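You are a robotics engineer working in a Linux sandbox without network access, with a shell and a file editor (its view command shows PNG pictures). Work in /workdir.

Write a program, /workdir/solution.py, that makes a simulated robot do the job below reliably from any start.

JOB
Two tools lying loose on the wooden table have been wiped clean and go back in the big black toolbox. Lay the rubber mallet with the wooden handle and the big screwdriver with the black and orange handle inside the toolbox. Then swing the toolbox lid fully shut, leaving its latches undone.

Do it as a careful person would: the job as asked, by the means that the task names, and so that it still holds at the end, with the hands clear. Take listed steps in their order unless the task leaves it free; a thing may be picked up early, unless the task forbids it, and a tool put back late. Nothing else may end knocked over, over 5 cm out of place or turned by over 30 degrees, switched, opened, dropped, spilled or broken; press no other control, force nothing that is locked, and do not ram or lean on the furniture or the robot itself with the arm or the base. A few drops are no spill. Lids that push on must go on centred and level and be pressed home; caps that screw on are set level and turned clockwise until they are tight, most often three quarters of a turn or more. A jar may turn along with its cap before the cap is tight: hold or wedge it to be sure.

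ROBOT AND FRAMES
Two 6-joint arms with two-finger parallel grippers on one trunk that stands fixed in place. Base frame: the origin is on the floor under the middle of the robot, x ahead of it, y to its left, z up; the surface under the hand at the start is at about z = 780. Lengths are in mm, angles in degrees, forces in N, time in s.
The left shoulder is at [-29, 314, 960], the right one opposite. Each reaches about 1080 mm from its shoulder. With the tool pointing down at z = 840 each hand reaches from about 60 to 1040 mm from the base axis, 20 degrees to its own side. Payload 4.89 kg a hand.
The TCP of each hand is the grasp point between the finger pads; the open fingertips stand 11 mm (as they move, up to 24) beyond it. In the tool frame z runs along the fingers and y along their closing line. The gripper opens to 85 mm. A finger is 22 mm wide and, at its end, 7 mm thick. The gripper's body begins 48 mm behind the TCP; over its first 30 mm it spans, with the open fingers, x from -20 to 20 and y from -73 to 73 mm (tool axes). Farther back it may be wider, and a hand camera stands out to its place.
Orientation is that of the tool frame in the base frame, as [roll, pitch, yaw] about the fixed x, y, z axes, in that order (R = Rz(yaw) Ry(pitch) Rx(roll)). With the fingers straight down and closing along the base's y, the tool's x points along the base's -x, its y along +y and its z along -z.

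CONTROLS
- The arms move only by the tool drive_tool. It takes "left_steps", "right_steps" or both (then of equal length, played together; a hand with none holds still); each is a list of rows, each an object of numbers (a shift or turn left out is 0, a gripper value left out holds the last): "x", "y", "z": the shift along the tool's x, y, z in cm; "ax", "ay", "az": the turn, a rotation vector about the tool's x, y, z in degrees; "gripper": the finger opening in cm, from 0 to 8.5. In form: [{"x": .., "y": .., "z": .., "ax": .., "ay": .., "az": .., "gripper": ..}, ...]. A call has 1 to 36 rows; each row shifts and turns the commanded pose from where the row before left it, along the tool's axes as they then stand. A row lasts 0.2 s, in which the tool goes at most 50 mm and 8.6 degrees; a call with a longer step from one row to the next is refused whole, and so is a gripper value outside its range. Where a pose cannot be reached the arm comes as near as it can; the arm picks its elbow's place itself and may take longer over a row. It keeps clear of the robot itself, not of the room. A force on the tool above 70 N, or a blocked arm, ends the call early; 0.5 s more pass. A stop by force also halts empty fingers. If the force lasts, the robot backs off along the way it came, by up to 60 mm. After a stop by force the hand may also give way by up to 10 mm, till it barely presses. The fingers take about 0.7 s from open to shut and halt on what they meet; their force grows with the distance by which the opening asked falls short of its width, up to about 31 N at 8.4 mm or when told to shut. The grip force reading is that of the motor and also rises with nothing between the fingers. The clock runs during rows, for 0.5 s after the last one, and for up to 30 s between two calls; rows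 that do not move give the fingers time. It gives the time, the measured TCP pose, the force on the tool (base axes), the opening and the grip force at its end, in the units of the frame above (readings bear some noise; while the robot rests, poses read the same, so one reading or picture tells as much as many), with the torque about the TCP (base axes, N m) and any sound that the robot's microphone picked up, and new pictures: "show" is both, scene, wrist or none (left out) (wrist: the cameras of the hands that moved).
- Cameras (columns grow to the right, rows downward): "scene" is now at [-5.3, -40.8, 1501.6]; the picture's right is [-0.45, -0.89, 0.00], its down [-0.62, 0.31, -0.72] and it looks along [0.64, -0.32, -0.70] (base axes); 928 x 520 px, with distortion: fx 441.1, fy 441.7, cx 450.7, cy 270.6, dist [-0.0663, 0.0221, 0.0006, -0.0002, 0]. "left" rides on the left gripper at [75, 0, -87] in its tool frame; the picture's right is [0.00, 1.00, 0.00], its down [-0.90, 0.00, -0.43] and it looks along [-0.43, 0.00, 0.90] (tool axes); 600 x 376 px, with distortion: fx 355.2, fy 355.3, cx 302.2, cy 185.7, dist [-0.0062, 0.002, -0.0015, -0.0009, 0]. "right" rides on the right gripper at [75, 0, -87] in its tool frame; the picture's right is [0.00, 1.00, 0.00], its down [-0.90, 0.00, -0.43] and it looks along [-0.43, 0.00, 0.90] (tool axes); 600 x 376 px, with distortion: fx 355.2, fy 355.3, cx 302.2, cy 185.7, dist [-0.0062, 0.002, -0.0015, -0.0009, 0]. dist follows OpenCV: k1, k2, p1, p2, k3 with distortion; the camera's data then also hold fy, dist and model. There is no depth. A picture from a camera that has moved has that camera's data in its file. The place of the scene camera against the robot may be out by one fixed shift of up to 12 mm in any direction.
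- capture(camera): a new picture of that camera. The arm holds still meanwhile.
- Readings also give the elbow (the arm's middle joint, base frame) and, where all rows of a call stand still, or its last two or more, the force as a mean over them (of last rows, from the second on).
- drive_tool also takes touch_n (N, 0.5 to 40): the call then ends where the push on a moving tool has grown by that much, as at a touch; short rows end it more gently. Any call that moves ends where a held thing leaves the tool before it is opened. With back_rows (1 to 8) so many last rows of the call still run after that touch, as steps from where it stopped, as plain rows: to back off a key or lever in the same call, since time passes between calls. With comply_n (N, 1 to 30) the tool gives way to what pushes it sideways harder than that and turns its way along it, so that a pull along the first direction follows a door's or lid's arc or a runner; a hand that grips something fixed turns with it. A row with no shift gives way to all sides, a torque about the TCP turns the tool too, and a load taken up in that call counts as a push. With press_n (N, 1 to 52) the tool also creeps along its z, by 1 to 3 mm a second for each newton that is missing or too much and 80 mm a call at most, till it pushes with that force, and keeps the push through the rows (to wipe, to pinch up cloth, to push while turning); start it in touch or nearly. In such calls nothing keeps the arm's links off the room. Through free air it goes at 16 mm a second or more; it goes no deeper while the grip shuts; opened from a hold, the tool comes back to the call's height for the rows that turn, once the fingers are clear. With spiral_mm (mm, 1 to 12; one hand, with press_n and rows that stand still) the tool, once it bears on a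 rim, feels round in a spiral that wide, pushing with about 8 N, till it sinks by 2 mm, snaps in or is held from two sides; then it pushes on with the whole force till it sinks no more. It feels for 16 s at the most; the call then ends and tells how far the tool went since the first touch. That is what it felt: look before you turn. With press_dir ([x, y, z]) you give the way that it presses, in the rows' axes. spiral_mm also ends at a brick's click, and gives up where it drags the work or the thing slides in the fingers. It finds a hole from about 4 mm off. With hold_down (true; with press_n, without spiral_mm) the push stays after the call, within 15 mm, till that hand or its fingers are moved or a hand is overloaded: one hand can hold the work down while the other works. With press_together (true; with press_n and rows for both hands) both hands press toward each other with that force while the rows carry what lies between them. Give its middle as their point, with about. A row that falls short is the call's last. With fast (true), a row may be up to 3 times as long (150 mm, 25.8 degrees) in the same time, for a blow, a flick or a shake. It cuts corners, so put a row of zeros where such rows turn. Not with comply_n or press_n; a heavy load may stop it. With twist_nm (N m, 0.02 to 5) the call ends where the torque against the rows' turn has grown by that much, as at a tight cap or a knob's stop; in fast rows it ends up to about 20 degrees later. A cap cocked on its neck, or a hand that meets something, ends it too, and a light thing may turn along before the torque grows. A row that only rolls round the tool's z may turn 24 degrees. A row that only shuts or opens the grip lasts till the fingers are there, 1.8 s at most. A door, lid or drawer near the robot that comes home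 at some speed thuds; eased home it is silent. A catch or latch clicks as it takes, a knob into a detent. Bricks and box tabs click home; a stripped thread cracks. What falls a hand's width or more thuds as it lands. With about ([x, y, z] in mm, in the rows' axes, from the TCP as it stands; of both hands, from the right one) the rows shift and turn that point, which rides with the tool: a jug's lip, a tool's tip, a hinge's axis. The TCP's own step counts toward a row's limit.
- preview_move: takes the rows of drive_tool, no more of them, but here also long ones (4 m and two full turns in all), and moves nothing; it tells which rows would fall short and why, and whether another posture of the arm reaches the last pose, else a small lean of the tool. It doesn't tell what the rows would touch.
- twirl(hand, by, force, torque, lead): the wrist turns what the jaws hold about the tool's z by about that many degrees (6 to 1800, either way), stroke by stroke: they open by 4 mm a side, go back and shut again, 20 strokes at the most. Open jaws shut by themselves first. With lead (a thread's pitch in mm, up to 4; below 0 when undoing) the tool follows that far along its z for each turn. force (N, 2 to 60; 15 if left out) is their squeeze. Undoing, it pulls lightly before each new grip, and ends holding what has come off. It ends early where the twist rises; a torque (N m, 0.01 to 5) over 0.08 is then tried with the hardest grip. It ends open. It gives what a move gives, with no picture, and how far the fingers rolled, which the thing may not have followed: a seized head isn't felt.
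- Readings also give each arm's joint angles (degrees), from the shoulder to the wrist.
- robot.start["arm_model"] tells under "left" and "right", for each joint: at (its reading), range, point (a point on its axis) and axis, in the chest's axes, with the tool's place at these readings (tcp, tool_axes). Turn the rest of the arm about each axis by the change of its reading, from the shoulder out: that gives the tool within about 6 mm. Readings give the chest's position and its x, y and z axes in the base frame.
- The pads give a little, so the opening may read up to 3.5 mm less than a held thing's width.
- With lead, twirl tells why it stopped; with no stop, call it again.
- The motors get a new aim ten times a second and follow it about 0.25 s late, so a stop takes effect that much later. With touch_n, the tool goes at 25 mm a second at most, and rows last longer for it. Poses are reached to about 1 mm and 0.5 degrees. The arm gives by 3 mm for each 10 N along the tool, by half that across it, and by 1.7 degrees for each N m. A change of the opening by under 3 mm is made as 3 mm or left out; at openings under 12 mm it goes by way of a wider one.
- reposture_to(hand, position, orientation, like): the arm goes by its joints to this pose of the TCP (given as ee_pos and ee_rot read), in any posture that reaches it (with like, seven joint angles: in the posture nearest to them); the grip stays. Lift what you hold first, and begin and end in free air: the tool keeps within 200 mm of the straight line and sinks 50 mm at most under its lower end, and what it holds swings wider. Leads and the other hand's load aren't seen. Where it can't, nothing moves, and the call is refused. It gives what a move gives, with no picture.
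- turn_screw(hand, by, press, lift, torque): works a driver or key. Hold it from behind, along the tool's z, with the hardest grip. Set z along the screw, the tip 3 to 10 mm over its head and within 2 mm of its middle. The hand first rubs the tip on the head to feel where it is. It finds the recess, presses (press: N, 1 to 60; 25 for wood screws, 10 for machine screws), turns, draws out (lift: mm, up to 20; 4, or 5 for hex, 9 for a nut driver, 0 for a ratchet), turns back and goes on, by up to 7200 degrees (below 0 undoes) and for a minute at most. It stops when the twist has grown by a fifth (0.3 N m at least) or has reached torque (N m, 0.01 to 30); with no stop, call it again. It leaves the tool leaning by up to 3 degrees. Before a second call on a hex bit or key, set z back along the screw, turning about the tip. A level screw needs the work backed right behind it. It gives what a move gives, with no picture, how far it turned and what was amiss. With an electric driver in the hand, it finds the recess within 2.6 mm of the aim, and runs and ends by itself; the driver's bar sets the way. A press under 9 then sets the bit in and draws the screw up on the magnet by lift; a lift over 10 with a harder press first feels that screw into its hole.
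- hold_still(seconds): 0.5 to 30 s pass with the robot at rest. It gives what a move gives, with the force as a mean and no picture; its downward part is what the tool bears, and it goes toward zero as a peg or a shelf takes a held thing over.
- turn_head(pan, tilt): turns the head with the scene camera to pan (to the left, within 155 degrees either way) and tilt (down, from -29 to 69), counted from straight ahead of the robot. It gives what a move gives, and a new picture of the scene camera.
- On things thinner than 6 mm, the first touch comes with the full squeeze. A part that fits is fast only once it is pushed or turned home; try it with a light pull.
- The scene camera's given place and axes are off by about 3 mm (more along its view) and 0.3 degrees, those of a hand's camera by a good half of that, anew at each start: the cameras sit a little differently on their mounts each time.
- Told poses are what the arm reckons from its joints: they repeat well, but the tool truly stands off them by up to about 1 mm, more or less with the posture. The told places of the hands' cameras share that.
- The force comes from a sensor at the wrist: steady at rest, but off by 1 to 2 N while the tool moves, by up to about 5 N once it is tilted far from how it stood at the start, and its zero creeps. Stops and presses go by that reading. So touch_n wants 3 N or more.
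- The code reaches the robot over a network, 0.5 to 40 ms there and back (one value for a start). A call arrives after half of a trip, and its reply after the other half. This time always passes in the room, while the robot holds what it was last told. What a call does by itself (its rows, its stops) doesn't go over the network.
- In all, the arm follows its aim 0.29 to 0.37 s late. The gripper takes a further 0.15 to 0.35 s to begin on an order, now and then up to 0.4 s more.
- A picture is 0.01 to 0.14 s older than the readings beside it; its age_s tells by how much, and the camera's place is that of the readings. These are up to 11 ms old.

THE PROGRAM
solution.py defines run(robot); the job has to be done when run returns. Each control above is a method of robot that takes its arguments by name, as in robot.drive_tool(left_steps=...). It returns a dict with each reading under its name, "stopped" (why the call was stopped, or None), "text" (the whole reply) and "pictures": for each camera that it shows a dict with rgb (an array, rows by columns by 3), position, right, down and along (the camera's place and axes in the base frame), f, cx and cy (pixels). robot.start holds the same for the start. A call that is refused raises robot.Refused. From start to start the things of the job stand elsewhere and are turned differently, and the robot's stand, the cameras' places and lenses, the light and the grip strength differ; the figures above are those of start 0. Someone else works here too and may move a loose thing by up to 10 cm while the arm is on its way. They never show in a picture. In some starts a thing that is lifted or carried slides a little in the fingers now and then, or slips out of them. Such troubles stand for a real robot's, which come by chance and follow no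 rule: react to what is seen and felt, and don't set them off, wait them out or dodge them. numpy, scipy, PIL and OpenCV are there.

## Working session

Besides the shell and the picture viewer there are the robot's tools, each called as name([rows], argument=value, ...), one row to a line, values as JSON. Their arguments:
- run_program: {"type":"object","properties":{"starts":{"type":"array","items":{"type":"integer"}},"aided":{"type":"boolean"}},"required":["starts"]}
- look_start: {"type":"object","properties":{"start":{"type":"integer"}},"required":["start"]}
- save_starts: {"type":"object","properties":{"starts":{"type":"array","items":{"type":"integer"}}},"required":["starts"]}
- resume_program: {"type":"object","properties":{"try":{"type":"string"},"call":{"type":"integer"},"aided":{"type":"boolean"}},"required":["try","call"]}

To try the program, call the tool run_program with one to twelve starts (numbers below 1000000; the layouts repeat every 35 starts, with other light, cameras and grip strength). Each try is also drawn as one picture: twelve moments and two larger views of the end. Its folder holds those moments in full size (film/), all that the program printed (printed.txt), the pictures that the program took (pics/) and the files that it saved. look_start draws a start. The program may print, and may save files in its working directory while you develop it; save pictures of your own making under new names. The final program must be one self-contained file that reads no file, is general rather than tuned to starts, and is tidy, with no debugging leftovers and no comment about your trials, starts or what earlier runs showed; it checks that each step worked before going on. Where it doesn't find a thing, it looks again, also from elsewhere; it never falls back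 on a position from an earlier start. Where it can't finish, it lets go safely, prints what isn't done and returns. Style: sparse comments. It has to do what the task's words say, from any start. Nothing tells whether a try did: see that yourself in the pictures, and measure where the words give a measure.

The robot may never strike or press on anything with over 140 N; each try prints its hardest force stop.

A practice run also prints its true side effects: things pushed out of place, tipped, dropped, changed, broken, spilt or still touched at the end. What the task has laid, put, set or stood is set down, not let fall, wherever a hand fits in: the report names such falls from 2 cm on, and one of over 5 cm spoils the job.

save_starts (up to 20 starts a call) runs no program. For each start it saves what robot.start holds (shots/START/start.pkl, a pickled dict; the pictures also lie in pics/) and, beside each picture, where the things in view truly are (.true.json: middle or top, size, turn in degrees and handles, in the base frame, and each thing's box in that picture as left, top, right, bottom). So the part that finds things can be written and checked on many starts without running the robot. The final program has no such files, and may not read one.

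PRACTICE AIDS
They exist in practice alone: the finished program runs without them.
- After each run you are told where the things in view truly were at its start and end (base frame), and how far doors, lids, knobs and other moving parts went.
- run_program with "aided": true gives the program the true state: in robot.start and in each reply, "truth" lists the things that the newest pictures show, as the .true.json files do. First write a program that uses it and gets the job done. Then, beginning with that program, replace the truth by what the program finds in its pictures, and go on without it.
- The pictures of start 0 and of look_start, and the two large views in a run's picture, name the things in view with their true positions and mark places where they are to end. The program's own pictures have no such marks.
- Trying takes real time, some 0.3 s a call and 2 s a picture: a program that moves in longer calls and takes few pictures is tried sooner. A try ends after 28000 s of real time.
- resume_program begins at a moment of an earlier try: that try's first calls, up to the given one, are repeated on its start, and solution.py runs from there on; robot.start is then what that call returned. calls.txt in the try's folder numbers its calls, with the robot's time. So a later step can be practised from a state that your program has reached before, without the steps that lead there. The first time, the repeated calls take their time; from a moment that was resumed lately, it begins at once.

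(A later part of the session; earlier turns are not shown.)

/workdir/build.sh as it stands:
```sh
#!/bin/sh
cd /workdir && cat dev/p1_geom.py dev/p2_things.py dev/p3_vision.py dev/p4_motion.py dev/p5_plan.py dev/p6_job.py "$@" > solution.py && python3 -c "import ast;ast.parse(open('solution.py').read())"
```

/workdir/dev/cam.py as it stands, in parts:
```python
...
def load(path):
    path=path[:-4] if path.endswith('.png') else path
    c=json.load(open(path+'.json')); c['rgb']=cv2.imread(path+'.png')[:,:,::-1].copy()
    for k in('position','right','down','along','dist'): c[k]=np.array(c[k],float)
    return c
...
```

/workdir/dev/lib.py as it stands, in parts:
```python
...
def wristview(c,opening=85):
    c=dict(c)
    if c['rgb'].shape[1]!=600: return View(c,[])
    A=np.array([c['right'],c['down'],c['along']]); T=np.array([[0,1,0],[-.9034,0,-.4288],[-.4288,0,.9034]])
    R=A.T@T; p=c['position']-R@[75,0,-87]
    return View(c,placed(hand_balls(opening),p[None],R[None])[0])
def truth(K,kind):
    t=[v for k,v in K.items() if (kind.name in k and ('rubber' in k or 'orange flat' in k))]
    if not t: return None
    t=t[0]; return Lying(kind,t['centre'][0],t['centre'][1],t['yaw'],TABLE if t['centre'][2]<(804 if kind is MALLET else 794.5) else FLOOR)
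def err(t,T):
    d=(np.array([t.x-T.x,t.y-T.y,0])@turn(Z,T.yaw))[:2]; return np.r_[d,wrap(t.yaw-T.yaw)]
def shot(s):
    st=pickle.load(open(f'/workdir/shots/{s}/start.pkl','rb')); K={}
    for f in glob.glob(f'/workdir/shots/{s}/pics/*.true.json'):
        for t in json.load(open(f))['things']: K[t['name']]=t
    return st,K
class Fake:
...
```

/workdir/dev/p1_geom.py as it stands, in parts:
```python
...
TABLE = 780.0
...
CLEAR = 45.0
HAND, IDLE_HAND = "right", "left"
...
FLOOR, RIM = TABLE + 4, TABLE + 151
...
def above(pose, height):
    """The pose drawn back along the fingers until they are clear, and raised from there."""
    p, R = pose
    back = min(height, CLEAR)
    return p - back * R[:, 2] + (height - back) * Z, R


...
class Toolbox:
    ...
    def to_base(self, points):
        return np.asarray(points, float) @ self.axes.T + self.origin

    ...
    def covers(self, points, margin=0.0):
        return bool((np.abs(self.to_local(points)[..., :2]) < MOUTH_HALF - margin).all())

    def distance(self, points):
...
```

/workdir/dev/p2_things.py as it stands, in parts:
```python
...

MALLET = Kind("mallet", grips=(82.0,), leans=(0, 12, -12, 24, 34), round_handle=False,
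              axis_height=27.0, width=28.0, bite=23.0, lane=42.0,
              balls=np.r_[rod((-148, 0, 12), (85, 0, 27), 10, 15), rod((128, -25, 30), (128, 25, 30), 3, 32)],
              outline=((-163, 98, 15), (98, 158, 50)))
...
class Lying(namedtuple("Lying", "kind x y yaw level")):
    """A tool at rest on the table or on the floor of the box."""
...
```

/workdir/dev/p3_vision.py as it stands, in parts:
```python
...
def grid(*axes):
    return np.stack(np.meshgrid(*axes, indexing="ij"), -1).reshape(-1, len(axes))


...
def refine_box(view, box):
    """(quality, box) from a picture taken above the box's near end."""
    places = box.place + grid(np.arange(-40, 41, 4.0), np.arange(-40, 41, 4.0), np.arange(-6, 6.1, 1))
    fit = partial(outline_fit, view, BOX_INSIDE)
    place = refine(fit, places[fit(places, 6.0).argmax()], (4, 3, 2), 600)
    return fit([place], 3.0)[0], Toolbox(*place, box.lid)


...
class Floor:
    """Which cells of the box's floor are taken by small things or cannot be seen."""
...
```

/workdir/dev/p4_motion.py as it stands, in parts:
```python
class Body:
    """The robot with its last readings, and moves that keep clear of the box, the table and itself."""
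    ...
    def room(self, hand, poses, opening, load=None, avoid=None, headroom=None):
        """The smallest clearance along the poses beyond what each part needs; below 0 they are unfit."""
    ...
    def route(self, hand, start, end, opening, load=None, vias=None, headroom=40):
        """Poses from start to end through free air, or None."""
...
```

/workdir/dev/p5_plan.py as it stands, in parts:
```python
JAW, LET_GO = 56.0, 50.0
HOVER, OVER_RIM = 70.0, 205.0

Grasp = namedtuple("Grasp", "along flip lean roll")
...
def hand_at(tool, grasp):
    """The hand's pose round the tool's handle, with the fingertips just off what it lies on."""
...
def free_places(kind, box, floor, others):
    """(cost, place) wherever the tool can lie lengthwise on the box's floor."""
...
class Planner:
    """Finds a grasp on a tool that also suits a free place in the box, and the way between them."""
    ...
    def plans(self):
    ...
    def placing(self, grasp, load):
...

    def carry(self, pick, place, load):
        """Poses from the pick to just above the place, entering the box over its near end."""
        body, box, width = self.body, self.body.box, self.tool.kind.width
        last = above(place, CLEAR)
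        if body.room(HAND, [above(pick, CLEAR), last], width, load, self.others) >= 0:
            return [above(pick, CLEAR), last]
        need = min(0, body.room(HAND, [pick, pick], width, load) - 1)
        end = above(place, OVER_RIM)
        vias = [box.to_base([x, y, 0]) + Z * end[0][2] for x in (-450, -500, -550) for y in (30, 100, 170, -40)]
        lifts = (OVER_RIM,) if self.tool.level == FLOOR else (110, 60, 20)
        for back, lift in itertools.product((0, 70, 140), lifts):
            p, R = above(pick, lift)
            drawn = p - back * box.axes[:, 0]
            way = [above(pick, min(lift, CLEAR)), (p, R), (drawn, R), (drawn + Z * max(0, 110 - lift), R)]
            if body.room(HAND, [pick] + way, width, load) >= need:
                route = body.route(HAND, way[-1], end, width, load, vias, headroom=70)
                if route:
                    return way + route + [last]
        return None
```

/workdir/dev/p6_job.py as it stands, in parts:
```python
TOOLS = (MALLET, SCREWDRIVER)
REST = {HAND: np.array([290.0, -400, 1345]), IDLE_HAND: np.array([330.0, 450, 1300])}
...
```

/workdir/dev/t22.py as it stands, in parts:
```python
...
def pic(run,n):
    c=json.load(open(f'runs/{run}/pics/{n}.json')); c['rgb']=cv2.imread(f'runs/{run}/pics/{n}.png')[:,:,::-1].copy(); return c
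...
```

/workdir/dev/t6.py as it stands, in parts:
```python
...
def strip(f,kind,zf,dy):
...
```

```bash
cd /workdir && cat > dev/t23.py <<'E'
exec(open('dev/t22.py').read().split("if __name__")[0])
import re
R={'mallet':[],'screwdriver':[]}
for d in sorted(glob.glob('runs/01[016]_*')):
    s=int(d.split('start')[1]); st,K=shot(s%35)
    L=open(d+'/log.txt').read()
    for kind in TOOLS:
        m=re.search(r'locate -> %s\((.*?)\)'%kind.name,L); t=Lying(kind,*map(float,m.group(1).split(',')))
        T=truth(K,kind)
        if T is None: continue
        R[kind.name].append((s,*err(t,T)))
    stops=[l.strip()[:70] for i,l in enumerate(L.split('\n')) if 'STOP' in l and ' w 5' in l]
    print(s,np.array(R['mallet'][-1]),np.array(R['screwdriver'][-1]),stops[:2])
for k,r in R.items(): r=np.array(r); print(k,r[:,1:].mean(0),r[:,1:].std(0))
E
python3 dev/t23.py; cat shots/28/pics/000_scene.true.json | python3 -c "
import json,sys
for t in json.load(sys.stdin)['things']:
    if 'mallet' in t['name']: print(t)"; grep -n "torque" runs/*/printed.txt | head
```

```text
10 [10.   2.8  1.6  0. ] [10.   0.8 -0.7  0. ] []
12 [12.   2.   0.3 -1. ] [12.  -2.2  0.5  0. ] []
13 [13.   4.1  0.3  0. ] [13.  -1.3 -1.8  0. ] []
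14 [14.  2.  1.  0.] [14.   0.4 -0.9  0. ] []
18 [18.   3.9  2.2  0. ] [18.   2.6  2.5  0. ] []
19 [19. -0.  1.  0.] [19.  -0.7 -0.7  0. ] []
3 [3.  1.9 4.  0. ] [ 3.  -3.9  3.1  0. ] []
4 [4.  3.6 2.6 0. ] [ 4.  -0.1  2.2  0. ] []
6 [ 6.   0.3  4.  -1. ] [ 6.  -0.5 -3.6  0. ] []
7 [ 7.  3. -1.  0.] [ 7.  -1.   1.7  1. ] []
8 [8. 1. 2. 0.] [ 8.  -1.8  3.7  0. ] []
9 [ 9. -0.  3.  0.] [ 9.   0.8 -3.5  0. ] []
35 [35. -2. -0.  0.] [35.   1.9  0.6  0. ] []
36 [36.  1.  4.  0.] [36.  -1.6 -2.7  0. ] []
37 [37.   2.2  4.9 -1. ] [37.   0.5 -3.1  0. ] []
38 [38.   5.   1.1  0. ] [38.   0.6  0.8  0. ] []
39 [39.   2.8  1.5  0. ] [39.   0.9  0.5  0. ] []
40 [40.   5.1  1.6 -1. ] [40.  -3.6  0.5  0. ] []
41 [41.   4.3  3.6 -1. ] [41.  -2.6 -3.   0. ] []
42 [42.  1. -1.  0.] [42.   1.7  1.   0. ] []
43 [43. -0.  1.  0.] [43.  -3.3  2.4  0. ] []
44 [44.  1.  1.  0.] [44.  -0.4 -0.9  0. ] []
45 [45.   2.   0.4  0. ] [45.  -0.7 -0.8  0. ] []
46 [46.  -0.1  1.4  0. ] [46.   2.7 -3.2  0. ] []
28 [28.   4.3  3.3 -1. ] [28.   0.6  3.1  0. ] ['. r n16 t98.8 [440.2, -742.7, 834.4] [-180.0, -11.9, -16.8] F [-0.3, 0', '. r n16 t149.3 [441.3, -751.4, 831.6] [-162.0, 0.0, -17.1] F [-0.8, 0.']
mallet [ 2.   1.8 -0.2] [1.8 1.6 0.4]
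screwdriver [-0.4 -0.1  0. ] [1.8 2.2 0.2]
{'name': 'rubber mallet', 'centre': [528.0, -767.0, 802.0], 'size': [315.0, 100.0, 60.0], 'yaw': 164.0, 'tilt': 4, 'foot_top_z': [761.0, 842.0], 'box': [490, 181, 568, 253]}
runs/002_start0/printed.txt:7:left_ft_torque: [0.04, -0.14, 0.02]
runs/002_start0/printed.txt:15:right_ft_torque: [0.07, 0.0, -0.01]
runs/002_start0/printed.txt:40:left_ft_torque: [0.03, -0.11, 0.02]
runs/002_start0/printed.txt:48:right_ft_torque: [0.08, -0.04, 0.01]
runs/003_start0/printed.txt:34:left_ft_torque: [0.04, -0.06, 0.01]
runs/003_start0/printed.txt:42:right_ft_torque: [0.02, -0.12, 0.3]
```

```bash
cd /workdir && cat > dev/t24.py <<'E'
exec(open('dev/t22.py').read().split("if __name__")[0])
st,K=shot(28); b=Body(Fake(st)); b.readings=dict(b.readings)
for h,p in REST.items(): b.readings[h+'_ee_pos']=p; b.readings[h+'_ee_rot']=[180,0,180]
v=wristview(pic('014_start28','007_right')); q,box=refine_box(v,Toolbox(900,-496,0)); b.box=box; fl=Floor(v,box)
tool=Lying(MALLET,523,-768,163,TABLE); g=Grasp(78,0,0,0); pick=hand_at(tool,g)
balls=tool.balls; load=np.c_[(balls[:,:3]-pick[0])@pick[1],balls[:,3]]
P=Planner(b,tool,free_places(MALLET,box,fl,None),None); place,goal=P.placing(g,load); end=above(place,OVER_RIM)
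print(b.arms['right'].base)
for back in (0,70,140,200):
  for lift in (110,60):
    p,R=above(pick,lift); drawn=p-back*box.axes[:,0]
    way=[above(pick,45),(p,R),(drawn,R),(drawn+Z*max(0,110-lift),R)]
    print(back,lift,'way %.0f'%b.room(HAND,[pick]+way,28,load), 'end %.0f'%b.room(HAND,[way[-1]]*2,28,load,headroom=70))
    for x in (-450,-500,-550,-600,-650):
        print('   ',x,[int(b.route(HAND,way[-1],end,28,load,[box.to_base([x,y,0])+Z*end[0][2]],headroom=70) is not None) for y in (-200,-120,-40,30,100,170)])
E
python3 dev/t24.py; cat dev/t16.py | head -40
```

```text
[  60.  -419.9  960.1]
0 110 way 35 end 35
    -450 [0, 0, 0, 0, 0, 0]
    -500 [0, 0, 0, 0, 0, 0]
    -550 [0, 0, 0, 0, 0, 0]
    -600 [0, 0, 0, 0, 0, 0]
    -650 [0, 0, 0, 0, 0, 0]
0 60 way 35 end 35
    -450 [0, 0, 0, 0, 0, 0]
    -500 [0, 0, 0, 0, 0, 0]
    -550 [0, 0, 0, 0, 0, 0]
    -600 [0, 0, 0, 0, 0, 0]
    -650 [0, 0, 0, 0, 0, 0]
70 110 way 36 end 37
    -450 [0, 0, 0, 0, 0, 0]
    -500 [0, 0, 0, 0, 0, 0]
    -550 [0, 0, 0, 0, 0, 0]
    -600 [0, 0, 0, 0, 0, 0]
    -650 [0, 1, 0, 0, 0, 0]
70 60 way 36 end 37
    -450 [0, 0, 0, 0, 0, 0]
    -500 [0, 0, 0, 0, 0, 0]
    -550 [0, 0, 0, 0, 0, 0]
    -600 [0, 0, 0, 0, 0, 0]
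    -650 [0, 1, 0, 0, 0, 0]
140 110 way 36 end 37
    -450 [0, 0, 0, 0, 0, 0]
    -500 [0, 0, 0, 0, 0, 0]
    -550 [0, 0, 0, 0, 0, 0]
    -600 [0, 1, 0, 0, 0, 0]
    -650 [0, 1, 0, 0, 0, 0]
140 60 way 36 end 37
    -450 [0, 0, 0, 0, 0, 0]
    -500 [0, 0, 0, 0, 0, 0]
    -550 [0, 0, 0, 0, 0, 0]
    -600 [0, 1, 0, 0, 0, 0]
    -650 [0, 1, 0, 0, 0, 0]
200 110 way 36 end 37
    -450 [0, 0, 0, 0, 0, 0]
    -500 [0, 0, 0, 0, 1, 1]
    -550 [0, 0, 1, 0, 0, 0]
    -600 [0, 1, 0, 0, 0, 0]
    -650 [0, 1, 0, 0, 0, 0]
200 60 way 36 end 37
    -450 [0, 0, 0, 0, 0, 0]
    -500 [0, 0, 0, 0, 1, 1]
    -550 [0, 0, 1, 0, 0, 0]
    -600 [0, 1, 0, 0, 0, 0]
    -650 [0, 1, 0, 0, 0, 0]
exec(open('dev/lib.py').read())
np.set_printoptions(precision=2)
def skin(kind):
    P=Lying(kind,0,0,0,0).footprint(6)
    d=((P[:,None,:2]-kind.balls[:,:2])**2).sum(-1); 
    h=kind.balls[:,2]+np.sqrt(np.maximum(kind.balls[:,3]**2-d,0))
    P[:,2]=h[np.arange(len(P)),(d-kind.balls[:,3]**2).argmin(1)]
    return P
def like(v0,v1,t,u):
    P=skin(t.kind); w=np.float32(WOOD[0] if t.kind is MALLET else ORANGE[0])
    a=(v0.sample(t.to_base(P)[None])@w)[0]; b=(v1.sample(u.to_base(P)[None])@w)[0]; ok=np.isfinite(a+b)
    return np.corrcoef(a[ok],b[ok])[0,1] if ok.sum()>20 else 0
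for kind in(MALLET,SCREWDRIVER):
  for h in('70','0'):
    for f in sorted(glob.glob(f'runs/00[47]*/p*_{kind.name}{h}.pkl')):
        c,K,_=pickle.load(open(f,'rb')); v=wristview(c,56); T=truth(K,kind)
        f0=glob.glob(os.path.dirname(f)+f'/p*_{kind.name}210.pkl')[0]; v0=wristview(pickle.load(open(f0,'rb'))[0]); t=refine_tool(v0,T)
        def sc(d): return like(v0,v,t,t._replace(**dict(zip('xy',t.to_base([d[0],d[1],0])[:2])),yaw=t.yaw+d[2]))
        print(kind.name[0],h,f[9:17],'%.2f'%sc((0,0,0)),'small',np.array([sc(d) for d in((3,0,0),(-3,0,0),(0,2,0),(0,-2,0))]),'moved',np.array([sc(d) for d in((12,0,0),(-12,0,0),(30,0,0),(-30,0,0),(-38,0,0),(38,0,0),(80,0,0),(-80,0,0),(0,10,0),(0,-10,0),(0,30,0))]))
```

```bash
cd /workdir && cat dev/sub.py; python3 - <<'E'
import re
p='dev/p5_plan.py'; s=open(p).read()
a=s.index('    def carry(self'); 
new='''    def carry(self, pick, place, load):
        """Poses from the pick to just above the place: round the near end of the lid, or else over it."""
        body, box, width = self.body, self.body.box, self.tool.kind.width
        way_in = [above(place, OVER_RIM), above(place, CLEAR)]
        if body.room(HAND, [above(pick, CLEAR), way_in[1]], width, load, self.others) >= 0:
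            return [above(pick, CLEAR), way_in[1]]
        need = min(0, body.room(HAND, [pick, pick], width, load) - 1)
        lifts = (OVER_RIM,) if self.tool.level == FLOOR else (110, 60, 20)
        for height, back, lift in itertools.product((110, OVER_LID), (0, 70, 140), lifts):
            p, R = above(pick, lift)
            drawn = p - back * box.axes[:, 0]
            way_out = [above(pick, min(lift, CLEAR)), (p, R), (drawn, R), (drawn + Z * max(0, height - lift), R)]
            end = above(place, max(height, OVER_RIM))
            if (body.room(HAND, [pick] + way_out, width, load) >= need
                    and body.room(HAND, [end, way_in[0]], width, load) >= 0):
                vias = box.to_base(grid((-450, -500, -550), (30, 100, 170, -40), [end[0][2]]))
                route = body.route(HAND, way_out[-1], end, width, load, vias, headroom=70)
                if route:
                    return way_out + route + way_in
        return None
'''
print(s[a:]); s=s[:a]+new
s=s.replace('HOVER, OVER_RIM = 70.0, 205.0','HOVER, OVER_RIM, OVER_LID = 70.0, 205.0, 460.0')
open(p,'w').write(s)
p='dev/p2_things.py'; s=open(p).read(); assert 'grips=(82.0,)' in s
s=s.replace('grips=(82.0,)','grips=(78.0, 72.0)'); open(p,'w').write(s)
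E
python3 dev/t22.py
cat > dev/t25.py <<'E'
exec(open('dev/t22.py').read().split("if __name__")[0])
st,K=shot(28); b=Body(Fake(st)); b.readings=dict(b.readings)
for h,p in REST.items(): b.readings[h+'_ee_pos']=p; b.readings[h+'_ee_rot']=[180,0,180]
v=wristview(pic('014_start28','007_right')); q,box0=refine_box(v,Toolbox(900,-496,0)); fl=Floor(v,box0)
rng=np.random.default_rng(int(sys.argv[1])); n=0
while n<int(sys.argv[2]):
    box=b.box=Toolbox(rng.choice([900,900,950]),rng.choice([-396,-446,-496]),0)
    tool=Lying(MALLET,*box.to_base([rng.uniform(-560,-330),rng.uniform(-380,20),0])[:2],rng.uniform(-180,180),TABLE)
    if (box.distance(tool.balls[:,:3])-tool.balls[:,3]).min()<15 or box.covers(tool.balls[:1,:3]) or box.covers(tool.balls[-1:,:3]): continue
    n+=1; t0=time.time()
    plan=next(Planner(b,tool,free_places(MALLET,box,fl,None),None).plans(),None)
    top=plan and max(p[2] for p,_ in plan.carry)
    if not plan or plan.grasp!=(78,0,0,0) or top>1100 or time.time()-t0>5:
        print(box.place[:2],np.array(tool[1:4]),plan and tuple(plan.grasp),plan and round(top),'%.0fs'%(time.time()-t0),flush=True)
E
(timeout 500 python3 dev/t25.py 1 50 > /tmp/a.txt &  timeout 500 python3 dev/t25.py 2 50 > /tmp/b.txt; wait); cat /tmp/a.txt /tmp/b.txt
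```

```text
def sub(f,*pairs):
    s=open(f).read()
    for a,b in pairs:
        assert a in s,a
        s=s.replace(a,b)
    open(f,'w').write(s)
    def carry(self, pick, place, load):
        """Poses from the pick to just above the place, entering the box over its near end."""
        body, box, width = self.body, self.body.box, self.tool.kind.width
        last = above(place, CLEAR)
        if body.room(HAND, [above(pick, CLEAR), last], width, load, self.others) >= 0:
            return [above(pick, CLEAR), last]
        need = min(0, body.room(HAND, [pick, pick], width, load) - 1)
        end = above(place, OVER_RIM)
        vias = [box.to_base([x, y, 0]) + Z * end[0][2] for x in (-450, -500, -550) for y in (30, 100, 170, -40)]
        lifts = (OVER_RIM,) if self.tool.level == FLOOR else (110, 60, 20)
        for back, lift in itertools.product((0, 70, 140), lifts):
            p, R = above(pick, lift)
            drawn = p - back * box.axes[:, 0]
            way = [above(pick, min(lift, CLEAR)), (p, R), (drawn, R), (drawn + Z * max(0, 110 - lift), R)]
            if body.room(HAND, [pick] + way, width, load) >= need:
                route = body.route(HAND, way[-1], end, width, load, vias, headroom=70)
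                if route:
                    return way + route + [last]
        return None

0.7336202713913694 (np.float64(522.9930592801311), np.float64(-767.8973689326746), np.float64(163.17668672058954), 780.0) [ 898.3 -498.9    0.1]
likeness 0.5465294559767048
337
Grasp(along=78.0, flip=0, lean=0, roll=0) room 36 place [ 778.2 -459.1  180.1  784. ] carry 14 0.0 3.8
[ 900. -446.] [ 558.6 -768.3  161.5] (78.0, 0, 0, 0) 1272 4s
[ 950. -396.] [ 571.3 -654.7  -16.7] None None 1s
[ 950. -496.] [ 556.7 -659.5  -80.3] (78.0, 0, 0, 18) 1023 0s
[ 900. -446.] [ 536.1 -588.8  -86.4] None None 0s
[ 950. -496.] [ 611.6 -815.8   -6.4] (78.0, 0, 24, 6) 1017 2s
[ 900. -396.] [ 412.3 -650.8   27.6] (78.0, 180, 0, 0) 1017 0s
[ 950. -396.] [ 584.8 -726.2   84.1] (78.0, 0, 12, -11) 1022 0s
[ 950. -446.] [ 477.6 -673.4    1.4] (78.0, 180, 0, 0) 1017 0s
[ 900. -446.] [ 515.  -815.4  -19.1] (78.0, 0, 0, 6) 1019 1s
[ 900. -496.] [ 508.4 -635.3  -76.5] (78.0, 0, 24, 18) 1021 1s
[ 900. -396.] [ 559.  -714.3    3.7] (78.0, 0, 24, 6) 1017 3s
[ 900. -396.] [ 422.9 -738.6   35.8] (78.0, 0, 12, 0) 1017 0s
[ 900. -446.] [ 497.6 -763.5  -41.2] (78.0, 0, 0, 6) 1019 1s
[ 900. -446.] [ 543.4 -699.3 -172.3] (78.0, 0, -12, 0) 1272 6s
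[ 900. -496.] [ 532.1 -722.   170.5] (78.0, 0, 0, 0) 1272 2s
[ 900. -396.] [ 531.6 -736.2  -17.8] (78.0, 0, 0, 11) 1021 1s
[ 900. -396.] [ 353.2 -383.2  -19.5] (78.0, 180, 0, 0) 1017 0s
[ 900. -396.] [ 351.3 -620.2  -48.2] (78.0, 0, 0, 6) 1019 0s
[ 950. -396.] [ 448.6 -527.7  -41.2] (78.0, 0, 0, -6) 1019 0s
[ 900. -396.] [ 500.9 -662.6   -4.5] (78.0, 0, 24, 6) 1017 1s
[ 900. -496.] [ 396.  -688.7  -52.2] (78.0, 0, 0, 11) 1021 0s
[ 950. -496.] [ 446.5 -636.4  -23.1] (78.0, 0, 12, 0) 1017 0s
[ 900. -446.] [ 396.  -615.5  -27.2] (72.0, 0, 0, 0) 1017 0s
[ 950. -496.] [ 495.1 -765.1  -29.1] (72.0, 0, 0, 0) 1017 1s
[ 900. -446.] [ 390.  -817.3  -63.9] (78.0, 180, 0, 0) 1017 0s
[ 900. -396.] [ 460.1 -673.   -21.9] (78.0, 0, 12, 0) 1017 1s
[ 900. -396.] [ 545.5 -655.1  160.3] (78.0, 0, -12, 0) 1272 19s
```

```bash
cd /workdir && ./build.sh dev/trace.py && cat dev/rep.py
```

```text
import sys,glob,re
for d in sorted(sum([glob.glob('runs/'+a+'_*') for a in sys.argv[1:]],[]),key=lambda d:(d[5:8],int(d.split('start')[1]))):
    try: L=open(d+'/log.txt').read().split('\n')
    except FileNotFoundError: continue
    def g(p): return [m.group(1) for l in L for m in [re.search(p,l)] if m]
    stops=[l.strip()[:20]+l[l.index('STOP'):][:90] for l in L if 'STOP' in l and 'changed by as much' not in l]
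    lows=[]
    for i,l in enumerate(L):
        if l.strip().startswith('lower  '):
            z0=float(re.findall(r'-?[\d.]+',l)[2]); j=i+1
            while 'lower ->' not in L[j]: j+=1
            lows.append('/'.join('%.0f'%(float(re.search(r'\[.*?, .*?, (.*?)\]',x).group(1))-z0) for x in L[i+1:j] if '[' in x))
    print(d[5:],'take',''.join(a[0] for a in g(r'take -> (\w+)')),'bring',''.join(a[0] for a in g(r'bring -> (\w+)')),'insp',len(g(r'(inspect ->)')),'like',*g(r'likeness -> ([-\d.]+)'),'low',*lows,'box',*g(r'refine_box -> \[([-\d.]+)'),'lid',*g(r'lid_angle -> \[(.*?)\]'),*g(r'lid_is_home -> (\w+)'),*stops)
```

run_program(starts=[28,63,98,38,40,41,22,29,13,18])

```text
start 28: the program ran to its end; ended at 160 s after 61 calls; force stops 0; side effects: none; picture: runs/017_start28/film.png
truly, at the start (base frame, mm): rubber mallet middle [528.0, -767.0, 802.0], turned 164.0 degrees; toolbox top [900.0, -496.0, 784.0], turned 90.0 degrees; black and orange flat screwdriver middle [247.0, -134.0, 792.0], turned 119.0 degrees; toolbox lid middle [900.0, -743.0, 1046.0], turned to 112.0 degrees (shut 0.0, open 112.0)
truly, at the end (base frame, mm): toolbox top [900.0, -496.0, 784.0], turned 90.0 degrees; black and orange flat screwdriver middle [787.0, -532.0, 797.0], turned -180.0 degrees; toolbox lid middle [900.0, -496.0, 983.0], turned to -0.0 degrees (shut 0.0, open 112.0)
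truly, parts that move: toolbox lid turns from 0 (shut) to 112 (open) degrees: 112 at the start, -0 to 112 on the way, -0 at the end; chair-end toolbox latch turns from 0 (shut) to 165 (open) degrees: 165 at the start, 165 to 165 on the way, 165 at the end; bit case lid turns from 0 (shut) to 100 (open) degrees: -0 at the start, -0 to -0 on the way, -0 at the end; bit case clasp turns from 0 (shut) to 85 (open) degrees: 0 at the start, 0 to 0 on the way, 0 at the end; front-end toolbox latch turns from 0 (shut) to 165 (open) degrees: 165 at the start, 165 to 165 on the way, 165 at the end; combination pliers arm turns from 0 (shut) to 38 (open) degrees: 0 at the start, 0 to 0 on the way, 0 at the end; carrying handle turns from 0 (shut) to 90 (open) degrees: -0 at the start, -0 to -0 on the way, -0 at the end
Both tools lie in the toolbox and its lid is shut.

start 63: the program ran to its end; ended at 156 s after 60 calls; force stops 0; side effects: none; picture: runs/017_start63/film.png
truly, at the start (base frame, mm): rubber mallet middle [528.0, -766.0, 802.0], turned 164.0 degrees; toolbox top [900.0, -496.0, 784.0], turned 90.0 degrees; black and orange flat screwdriver middle [247.0, -134.0, 792.0], turned 119.0 degrees; toolbox lid middle [900.0, -743.0, 1046.0], turned to 112.0 degrees (shut 0.0, open 112.0)
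truly, at the end (base frame, mm): toolbox top [900.0, -495.0, 784.0], turned 90.0 degrees; black and orange flat screwdriver middle [789.0, -534.0, 797.0], turned -180.0 degrees; toolbox lid middle [900.0, -495.0, 983.0], turned to -0.0 degrees (shut 0.0, open 112.0)
truly, parts that move: toolbox lid turns from 0 (shut) to 112 (open) degrees: 112 at the start, -0 to 112 on the way, -0 at the end; chair-end toolbox latch turns from 0 (shut) to 165 (open) degrees: 165 at the start, 165 to 165 on the way, 165 at the end; bit case lid turns from 0 (shut) to 100 (open) degrees: -0 at the start, -0 to -0 on the way, -0 at the end; bit case clasp turns from 0 (shut) to 85 (open) degrees: 0 at the start, 0 to 0 on the way, 0 at the end; front-end toolbox latch turns from 0 (shut) to 165 (open) degrees: 165 at the start, 165 to 165 on the way, 165 at the end; combination pliers arm turns from 0 (shut) to 38 (open) degrees: 0 at the start, 0 to 0 on the way, 0 at the end; carrying handle turns from 0 (shut) to 90 (open) degrees: -0 at the start, -0 to -0 on the way, -0 at the end
Both tools lie in the toolbox and its lid is shut.

start 98: the program ran to its end; ended at 164 s after 61 calls; force stops 0; side effects: none; picture: runs/017_start98/film.png
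truly, at the start (base frame, mm): rubber mallet middle [528.0, -766.0, 802.0], turned 164.0 degrees; toolbox top [900.0, -496.0, 784.0], turned 90.0 degrees; black and orange flat screwdriver middle [247.0, -134.0, 792.0], turned 119.0 degrees; toolbox lid middle [900.0, -743.0, 1046.0], turned to 112.0 degrees (shut 0.0, open 112.0)
truly, at the end (base frame, mm): black and orange flat screwdriver middle [787.0, -535.0, 797.0], turned 180.0 degrees; toolbox lid middle [900.0, -495.0, 983.0], turned to -0.0 degrees (shut 0.0, open 112.0)
truly, parts that move: toolbox lid turns from 0 (shut) to 112 (open) degrees: 112 at the start, -0 to 112 on the way, -0 at the end; chair-end toolbox latch turns from 0 (shut) to 165 (open) degrees: 165 at the start, 165 to 165 on the way, 165 at the end; bit case lid turns from 0 (shut) to 100 (open) degrees: -0 at the start, -0 to -0 on the way, -0 at the end; bit case clasp turns from 0 (shut) to 85 (open) degrees: 0 at the start, 0 to 0 on the way, 0 at the end; front-end toolbox latch turns from 0 (shut) to 165 (open) degrees: 165 at the start, 165 to 165 on the way, 165 at the end; combination pliers arm turns from 0 (shut) to 38 (open) degrees: 0 at the start, 0 to 0 on the way, 0 at the end; carrying handle turns from 0 (shut) to 90 (open) degrees: -0 at the start, -0 to -0 on the way, -0 at the end
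Both tools lie in the toolbox and its lid is shut.

start 38: the program ran to its end; ended at 151 s after 59 calls; force stops 0; side effects: none; picture: runs/017_start38/film.png
truly, at the start (base frame, mm): rubber mallet middle [508.0, -455.0, 802.0], turned 89.0 degrees; toolbox top [950.0, -396.0, 784.0], turned 90.0 degrees; black and orange flat screwdriver middle [323.0, -5.0, 792.0], turned 129.0 degrees; toolbox lid middle [950.0, -643.0, 1046.0], turned to 112.0 degrees (shut 0.0, open 112.0)
truly, at the end (base frame, mm): rubber mallet middle [831.0, -354.0, 806.0], turned -180.0 degrees; black and orange flat screwdriver middle [787.0, -430.0, 797.0], turned -180.0 degrees; toolbox lid middle [950.0, -395.0, 983.0], turned to -0.0 degrees (shut 0.0, open 112.0)
truly, parts that move: toolbox lid turns from 0 (shut) to 112 (open) degrees: 112 at the start, -0 to 112 on the way, -0 at the end; chair-end toolbox latch turns from 0 (shut) to 165 (open) degrees: 165 at the start, 165 to 165 on the way, 165 at the end; bit case lid turns from 0 (shut) to 100 (open) degrees: -0 at the start, -0 to -0 on the way, -0 at the end; bit case clasp turns from 0 (shut) to 85 (open) degrees: 0 at the start, 0 to 0 on the way, 0 at the end; combination pliers arm turns from 0 (shut) to 38 (open) degrees: 0 at the start, 0 to 0 on the way, 0 at the end; carrying handle turns from 0 (shut) to 90 (open) degrees: -0 at the start, -0 to -0 on the way, -0 at the end
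Both tools lie in the toolbox and its lid is shut.

start 40: the program ran to its end; ended at 148 s after 59 calls; force stops 0; side effects: none; picture: runs/017_start40/film.png
truly, at the start (base frame, mm): rubber mallet middle [451.0, -574.0, 802.0], turned 93.0 degrees; toolbox top [900.0, -446.0, 784.0], turned 90.0 degrees; black and orange flat screwdriver middle [426.0, 21.0, 792.0], turned 64.0 degrees; toolbox lid middle [900.0, -693.0, 1046.0], turned to 112.0 degrees (shut 0.0, open 112.0)
truly, at the end (base frame, mm): rubber mallet middle [781.0, -409.0, 806.0], turned -180.0 degrees; toolbox top [900.0, -446.0, 784.0], turned 90.0 degrees; black and orange flat screwdriver middle [800.0, -484.0, 797.0], turned -1.0 degrees; toolbox lid middle [900.0, -446.0, 983.0], turned to -0.0 degrees (shut 0.0, open 112.0)
truly, parts that move: toolbox lid turns from 0 (shut) to 112 (open) degrees: 112 at the start, -0 to 112 on the way, -0 at the end; chair-end toolbox latch turns from 0 (shut) to 165 (open) degrees: 165 at the start, 165 to 165 on the way, 165 at the end; bit case lid turns from 0 (shut) to 100 (open) degrees: -0 at the start, -0 to -0 on the way, -0 at the end; bit case clasp turns from 0 (shut) to 85 (open) degrees: 0 at the start, 0 to 0 on the way, 0 at the end; carrying handle turns from 0 (shut) to 90 (open) degrees: -0 at the start, -0 to -0 on the way, -0 at the end
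Both tools lie in the toolbox and its lid is shut.

start 41: the program ran to its end; ended at 149 s after 60 calls; force stops 0; side effects: none; picture: runs/017_start41/film.png
truly, at the start (base frame, mm): rubber mallet middle [484.0, -544.0, 802.0], turned 95.0 degrees; toolbox top [900.0, -446.0, 784.0], turned 90.0 degrees; black and orange flat screwdriver middle [393.0, -81.0, 792.0], turned -49.0 degrees; toolbox lid middle [900.0, -693.0, 1046.0], turned to 112.0 degrees (shut 0.0, open 112.0)
truly, at the end (base frame, mm): rubber mallet middle [781.0, -409.0, 806.0], turned 180.0 degrees; toolbox top [900.0, -446.0, 784.0], turned 90.0 degrees; black and orange flat screwdriver middle [800.0, -481.0, 797.0], turned -1.0 degrees; toolbox lid middle [900.0, -446.0, 983.0], turned to -0.0 degrees (shut 0.0, open 112.0)
truly, parts that move: toolbox lid turns from 0 (shut) to 112 (open) degrees: 112 at the start, -0 to 112 on the way, -0 at the end; chair-end toolbox latch turns from 0 (shut) to 165 (open) degrees: 165 at the start, 165 to 165 on the way, 165 at the end; bit case lid turns from 0 (shut) to 100 (open) degrees: -0 at the start, -0 to -0 on the way, -0 at the end; bit case clasp turns from 0 (shut) to 85 (open) degrees: 0 at the start, 0 to 0 on the way, 0 at the end; carrying handle turns from 0 (shut) to 90 (open) degrees: -0 at the start, -0 to -0 on the way, -0 at the end
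Both tools lie in the toolbox and its lid is shut.

start 22: the program ran to its end; ended at 152 s after 59 calls; force stops 0; side effects: none; picture: runs/017_start22/film.png
truly, at the start (base frame, mm): rubber mallet middle [486.0, -754.0, 802.0], turned 139.0 degrees; toolbox top [900.0, -446.0, 784.0], turned 90.0 degrees; black and orange flat screwdriver middle [269.0, -89.0, 792.0], turned -118.0 degrees; toolbox lid middle [900.0, -693.0, 1046.0], turned to 112.0 degrees (shut 0.0, open 112.0)
truly, at the end (base frame, mm): rubber mallet middle [782.0, -407.0, 806.0], turned -180.0 degrees; toolbox top [900.0, -446.0, 784.0], turned 90.0 degrees; black and orange flat screwdriver middle [782.0, -480.0, 797.0], turned -179.0 degrees; toolbox lid middle [900.0, -446.0, 983.0], turned to -0.0 degrees (shut 0.0, open 112.0)
truly, parts that move: toolbox lid turns from 0 (shut) to 112 (open) degrees: 112 at the start, -0 to 112 on the way, -0 at the end; chair-end toolbox latch turns from 0 (shut) to 165 (open) degrees: 165 at the start, 165 to 165 on the way, 165 at the end; bit case lid turns from 0 (shut) to 100 (open) degrees: -0 at the start, -0 to -0 on the way, -0 at the end; bit case clasp turns from 0 (shut) to 85 (open) degrees: 0 at the start, 0 to 0 on the way, 0 at the end; combination pliers arm turns from 0 (shut) to 38 (open) degrees: 0 at the start, 0 to 0 on the way, 0 at the end; front-end toolbox latch turns from 0 (shut) to 165 (open) degrees: 165 at the start, 165 to 165 on the way, 165 at the end; carrying handle turns from 0 (shut) to 90 (open) degrees: -0 at the start, -0 to -0 on the way, -0 at the end
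Both tools lie in the toolbox and its lid is shut.

start 29: the program ran to its end; ended at 153 s after 60 calls; force stops 0; side effects: none; picture: runs/017_start29/film.png
truly, at the start (base frame, mm): rubber mallet middle [482.0, -685.0, 802.0], turned 170.0 degrees; toolbox top [900.0, -446.0, 784.0], turned 90.0 degrees; black and orange flat screwdriver middle [330.0, -20.0, 792.0], turned 120.0 degrees; toolbox lid middle [900.0, -693.0, 1046.0], turned to 112.0 degrees (shut 0.0, open 112.0)
truly, at the end (base frame, mm): rubber mallet middle [781.0, -407.0, 806.0], turned -180.0 degrees; toolbox top [900.0, -446.0, 784.0], turned 90.0 degrees; black and orange flat screwdriver middle [774.0, -481.0, 797.0], turned -180.0 degrees; toolbox lid middle [900.0, -446.0, 983.0], turned to -0.0 degrees (shut 0.0, open 112.0)
truly, parts that move: toolbox lid turns from 0 (shut) to 112 (open) degrees: 112 at the start, -0 to 112 on the way, -0 at the end; chair-end toolbox latch turns from 0 (shut) to 165 (open) degrees: 165 at the start, 165 to 165 on the way, 165 at the end; bit case lid turns from 0 (shut) to 100 (open) degrees: -0 at the start, -0 to -0 on the way, -0 at the end; bit case clasp turns from 0 (shut) to 85 (open) degrees: 0 at the start, 0 to 0 on the way, 0 at the end; combination pliers arm turns from 0 (shut) to 38 (open) degrees: 0 at the start, 0 to 0 on the way, 0 at the end; front-end toolbox latch turns from 0 (shut) to 165 (open) degrees: 165 at the start, 165 to 165 on the way, 165 at the end; carrying handle turns from 0 (shut) to 90 (open) degrees: -0 at the start, -0 to -0 on the way, -0 at the end
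Both tools lie in the toolbox and its lid is shut.

start 13: the program ran to its end; ended at 152 s after 59 calls; force stops 0; side effects: none; picture: runs/017_start13/film.png
truly, at the start (base frame, mm): rubber mallet middle [501.0, -482.0, 802.0], turned -80.0 degrees; toolbox top [950.0, -396.0, 784.0], turned 90.0 degrees; black and orange flat screwdriver middle [336.0, 87.0, 792.0], turned 99.0 degrees; toolbox lid middle [950.0, -643.0, 1046.0], turned to 112.0 degrees (shut 0.0, open 112.0)
truly, at the end (base frame, mm): rubber mallet middle [833.0, -354.0, 806.0], turned -180.0 degrees; black and orange flat screwdriver middle [789.0, -431.0, 797.0], turned -180.0 degrees; toolbox lid middle [950.0, -395.0, 983.0], turned to -0.0 degrees (shut 0.0, open 112.0)
truly, parts that move: toolbox lid turns from 0 (shut) to 112 (open) degrees: 112 at the start, -0 to 112 on the way, -0 at the end; chair-end toolbox latch turns from 0 (shut) to 165 (open) degrees: 165 at the start, 165 to 165 on the way, 165 at the end; bit case lid turns from 0 (shut) to 100 (open) degrees: -0 at the start, -0 to -0 on the way, -0 at the end; bit case clasp turns from 0 (shut) to 85 (open) degrees: 0 at the start, 0 to 0 on the way, 0 at the end; combination pliers arm turns from 0 (shut) to 38 (open) degrees: 0 at the start, 0 to 0 on the way, 0 at the end; carrying handle turns from 0 (shut) to 90 (open) degrees: -0 at the start, -0 to -0 on the way, -0 at the end
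Both tools lie in the toolbox and its lid is shut.

start 18: the program ran to its end; ended at 150 s after 59 calls; force stops 0; side effects: none; picture: runs/017_start18/film.png
truly, at the start (base frame, mm): rubber mallet middle [511.0, -595.0, 802.0], turned 87.0 degrees; toolbox top [950.0, -396.0, 784.0], turned 90.0 degrees; black and orange flat screwdriver middle [378.0, -187.0, 792.0], turned 103.0 degrees; toolbox lid middle [950.0, -643.0, 1046.0], turned to 112.0 degrees (shut 0.0, open 112.0)
truly, at the end (base frame, mm): rubber mallet middle [831.0, -357.0, 806.0], turned -179.0 degrees; black and orange flat screwdriver middle [840.0, -435.0, 797.0], turned -180.0 degrees; toolbox lid middle [950.0, -395.0, 983.0], turned to -0.0 degrees (shut 0.0, open 112.0)
truly, parts that move: toolbox lid turns from 0 (shut) to 112 (open) degrees: 112 at the start, -0 to 112 on the way, -0 at the end; chair-end toolbox latch turns from 0 (shut) to 165 (open) degrees: 165 at the start, 165 to 165 on the way, 165 at the end; bit case lid turns from 0 (shut) to 100 (open) degrees: -0 at the start, -0 to -0 on the way, -0 at the end; bit case clasp turns from 0 (shut) to 85 (open) degrees: 0 at the start, 0 to 0 on the way, 0 at the end; combination pliers arm turns from 0 (shut) to 38 (open) degrees: 0 at the start, 0 to 0 on the way, 0 at the end; front-end toolbox latch turns from 0 (shut) to 165 (open) degrees: 165 at the start, 165 to 165 on the way, 165 at the end; carrying handle turns from 0 (shut) to 90 (open) degrees: -0 at the start, -0 to -0 on the way, -0 at the end
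Both tools lie in the toolbox and its lid is shut.
```

```bash
cd /workdir && ./build.sh; python3 dev/rep.py 017; echo; python3 dev/rep.py 010 011 | cut -c1-110; grep -A14 "bring  mallet" runs/017_start28/log.txt | cut -c1-170; python3 - <<'E'
import pickle,glob,re,numpy as np,cv2
ims=[]
for s in (28,63,98):
    L=open(f'runs/017_start{s}/log.txt').read(); n=int(re.findall(r'pic (\d+)',L[:L.index('swing_lid')])[-1])
    ims.append(pickle.load(open(f'runs/017_start{s}/p{n:02d}.pkl','rb'))[0]['rgb'][:,:,::-1])
cv2.imwrite('dev/v28.png',np.hstack(ims))
E
```

```text
017_start13 take TT bring TT insp 2 like 0.96 0.73 0.90 0.85 low 1 -5 box 0.89 0.90 0.90 0.90 0.42 lid 0.62 111.83 True
017_start18 take TT bring TT insp 2 like 0.93 0.68 0.84 0.84 low 0 -6 box 0.89 0.89 0.90 0.89 0.39 lid 0.64 111.73 True
017_start22 take TT bring TT insp 2 like 0.87 0.59 0.86 0.87 low 1 -3 box 0.89 0.89 0.89 0.88 0.36 lid 0.62 111.70 True
017_start28 take TT bring TT insp 2 like 0.88 0.73 0.86 0.82 low 13/12 -2 box 0.90 0.90 0.90 0.90 0.36 lid 0.62 111.52 True
017_start29 take TT bring TT insp 2 like 0.90 0.78 0.90 0.86 low 0 -3 box 0.89 0.88 0.89 0.89 0.35 lid 0.64 111.46 True
017_start38 take TT bring TT insp 2 like 0.91 0.67 0.89 0.89 low 2 -5 box 0.90 0.89 0.90 0.90 0.39 lid 0.62 112.04 True
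017_start40 take TT bring TT insp 2 like 0.90 0.68 0.94 0.91 low 4 -2 box 0.90 0.89 0.90 0.90 0.32 lid 0.64 111.52 True
017_start41 take TT bring TT insp 2 like 0.92 0.67 0.95 0.93 low 7/6 -3 box 0.89 0.90 0.89 0.88 0.36 lid 0.62 111.63 True
017_start63 take TT bring TT insp 2 like 0.88 0.72 0.88 0.84 low 0 -4 box 0.89 0.90 0.90 0.89 0.36 lid 0.64 111.64 True
017_start98 take TT bring TT insp 2 like 0.87 0.73 0.86 0.84 low 6/5 -3 box 0.90 0.90 0.90 0.90 0.36 lid 0.62 111.72 True

010_start3 take TT bring TT insp 2 like 0.92 0.73 0.91 0.85 low 1 -6 box 0.90 0.90 0.90 0.90 0.41 lid 0.58 111
010_start4 take TT bring TT insp 2 like 0.95 0.65 0.92 0.88 low 1 -3 box 0.89 0.90 0.90 0.90 0.34 lid 0.45 111
010_start6 take TT bring TT insp 2 like 0.93 0.67 0.94 0.91 low 7/4 -4 box 0.89 0.89 0.90 0.89 0.35 lid 0.60 1
010_start7 take TT bring TT insp 2 like 0.93 0.60 0.95 0.89 low 10/9 -3 box 0.89 0.91 0.90 0.90 0.32 lid 0.57 
010_start8 take TT bring TT insp 2 like 0.92 0.58 0.87 0.86 low 1 -2 box 0.90 0.89 0.89 0.90 0.35 lid 0.61 111
010_start9 take TT bring TT insp 2 like 0.94 0.57 0.94 0.86 low 6/4 -1 box 0.89 0.89 0.89 0.89 0.35 lid 0.59 1
010_start10 take TT bring TT insp 2 like 0.96 0.72 0.81 0.84 low 5 -2 box 0.90 0.89 0.90 0.90 0.35 lid 0.48 11
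010_start12 take TT bring TT insp 2 like 0.97 0.72 0.81 0.73 low 5 -4 box 0.89 0.89 0.90 0.89 0.36 lid 0.62 11
010_start13 take TT bring TT insp 2 like 0.95 0.71 0.89 0.85 low 0 -6 box 0.90 0.90 0.90 0.90 0.40 lid 0.61 11
010_start14 take TT bring TT insp 2 like 0.93 0.59 0.81 0.81 low 8/6 -2 box 0.89 0.89 0.89 0.89 0.37 lid 0.59 
010_start18 take TT bring TT insp 2 like 0.94 0.67 0.85 0.82 low 1 -5 box 0.89 0.89 0.90 0.91 0.39 lid 0.39 11
010_start19 take TT bring TT insp 2 like 0.91 0.56 0.94 0.91 low 1 -6 box 0.89 0.90 0.89 0.89 0.41 lid 0.60 11
011_start35 take TT bring TT insp 2 like 0.91 0.56 0.95 0.91 low 1 -3 box 0.89 0.89 0.90 0.90 0.33 lid 0.62 11
011_start36 take TT bring TT insp 2 like 0.93 0.60 0.95 0.92 low 5 -2 box 0.90 0.89 0.89 0.89 0.35 lid 0.60 11
011_start37 take TT bring TT insp 2 like 0.89 0.78 0.93 0.88 low 7/5 -3 box 0.90 0.89 0.89 0.90 0.35 lid 0.52 
011_start38 take TT bring TT insp 2 like 0.91 0.67 0.86 0.85 low 1 -6 box 0.89 0.89 0.89 0.89 0.40 lid 0.52 11
011_start39 take TT bring TT insp 2 like 0.95 0.66 0.81 0.83 low 8/3 -3 box 0.89 0.89 0.89 0.89 0.37 lid 0.60 
011_start40 take TT bring TT insp 2 like 0.90 0.68 0.96 0.92 low 4 -4 box 0.91 0.91 0.90 0.90 0.34 lid 0.41 11
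011_start41 take TT bring TT insp 2 like 0.92 0.66 0.96 0.93 low 1 -2 box 0.89 0.90 0.88 0.89 0.36 lid 0.52 11
011_start42 take TT bring TT insp 2 like 0.93 0.59 0.95 0.91 low 10/8 -1 box 0.90 0.89 0.89 0.89 0.32 lid 0.63
011_start43 take TT bring TT insp 2 like 0.94 0.60 0.91 0.87 low 12/10 -2 box 0.89 0.89 0.90 0.90 0.34 lid 0.6
011_start44 take TT bring TT insp 2 like 0.93 0.60 0.94 0.90 low 0 -3 box 0.89 0.89 0.89 0.89 0.35 lid 0.56 11
011_start45 take TT bring TT insp 2 like 0.96 0.71 0.88 0.83 low 1 -3 box 0.89 0.88 0.88 0.88 0.35 lid 0.61 11
011_start46 take TT bring TT insp 2 like 0.92 0.81 0.94 0.91 low 1 -3 box 0.89 0.90 0.89 0.89 0.36 lid 0.64 11
  bring  mallet Plan((78.0, 0, 0, 0) goal mallet(778,-459,180,784) place [ 700. -459.  812.] h-180 n14)
    . r n5 t29.5 [448.5, -746.4, 852.6] [-179.9, -0.4, 163.2] F [-0.2, 0.5, -5.2] w 27.4 27.0 
    . r n34 t37.0 [606.3, -464.5, 1273.3] [179.5, 0.1, 176.8] F [-0.2, 0.3, -5.5] w 27.4 26.4 
    . r n13 t40.3 [699.3, -460.1, 1018.9] [179.8, 0.0, -180.0] F [-0.2, 0.7, -4.7] w 27.4 26.4 
    . r n23 t47.6 [700.1, -460.2, 857.8] [179.8, 0.0, -180.0] F [-0.5, 0.7, -4.9] w 27.4 27.1 ('touch_n', 10) 
    lower  mallet [[ 700. -459.  812.] .]
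      . r n16 t50.5 [700.9, -459.6, 825.0] [-180.0, 0.3, 179.9] F [-0.5, -0.1, -4.0] w 27.4 26.2 ('touch_n', 8) STOP stopped in row 12 (right hand): the force on the tool
      . r n12 t53.6 [700.4, -460.1, 824.2] [179.3, 0.4, 179.9] F [-0.3, -1.8, 7.3] w 27.4 26.6 ('press_n', 14) ('press_dir', [0.00523596383141958, 1.224631764810795e-16, 
    lower -> True (0.0s)
    . r n1 t55.7 [700.2, -460.1, 824.3] [179.3, 0.4, 179.9] F [-0.1, 0.4, 0.5] w 49.6 0.0 
    . r n12 t58.8 [699.7, -457.1, 1018.6] [-179.9, 0.1, 179.9] F [0.0, 0.4, -0.5] w 49.6 0.1 
  bring -> True (0.0s)
  . r n8 t61.0 [567.7, -499.9, 1231.0] [-180.0, 0.2, 179.9] F [0.1, 0.2, 0.0] w 49.6 0.1 
  . r n1 t62.5 [567.7, -499.9, 1231.0] [-180.0, 0.2, 179.9] F [0.1, 0.4, 0.2] w 85.1 0.1 
  pic 7
```

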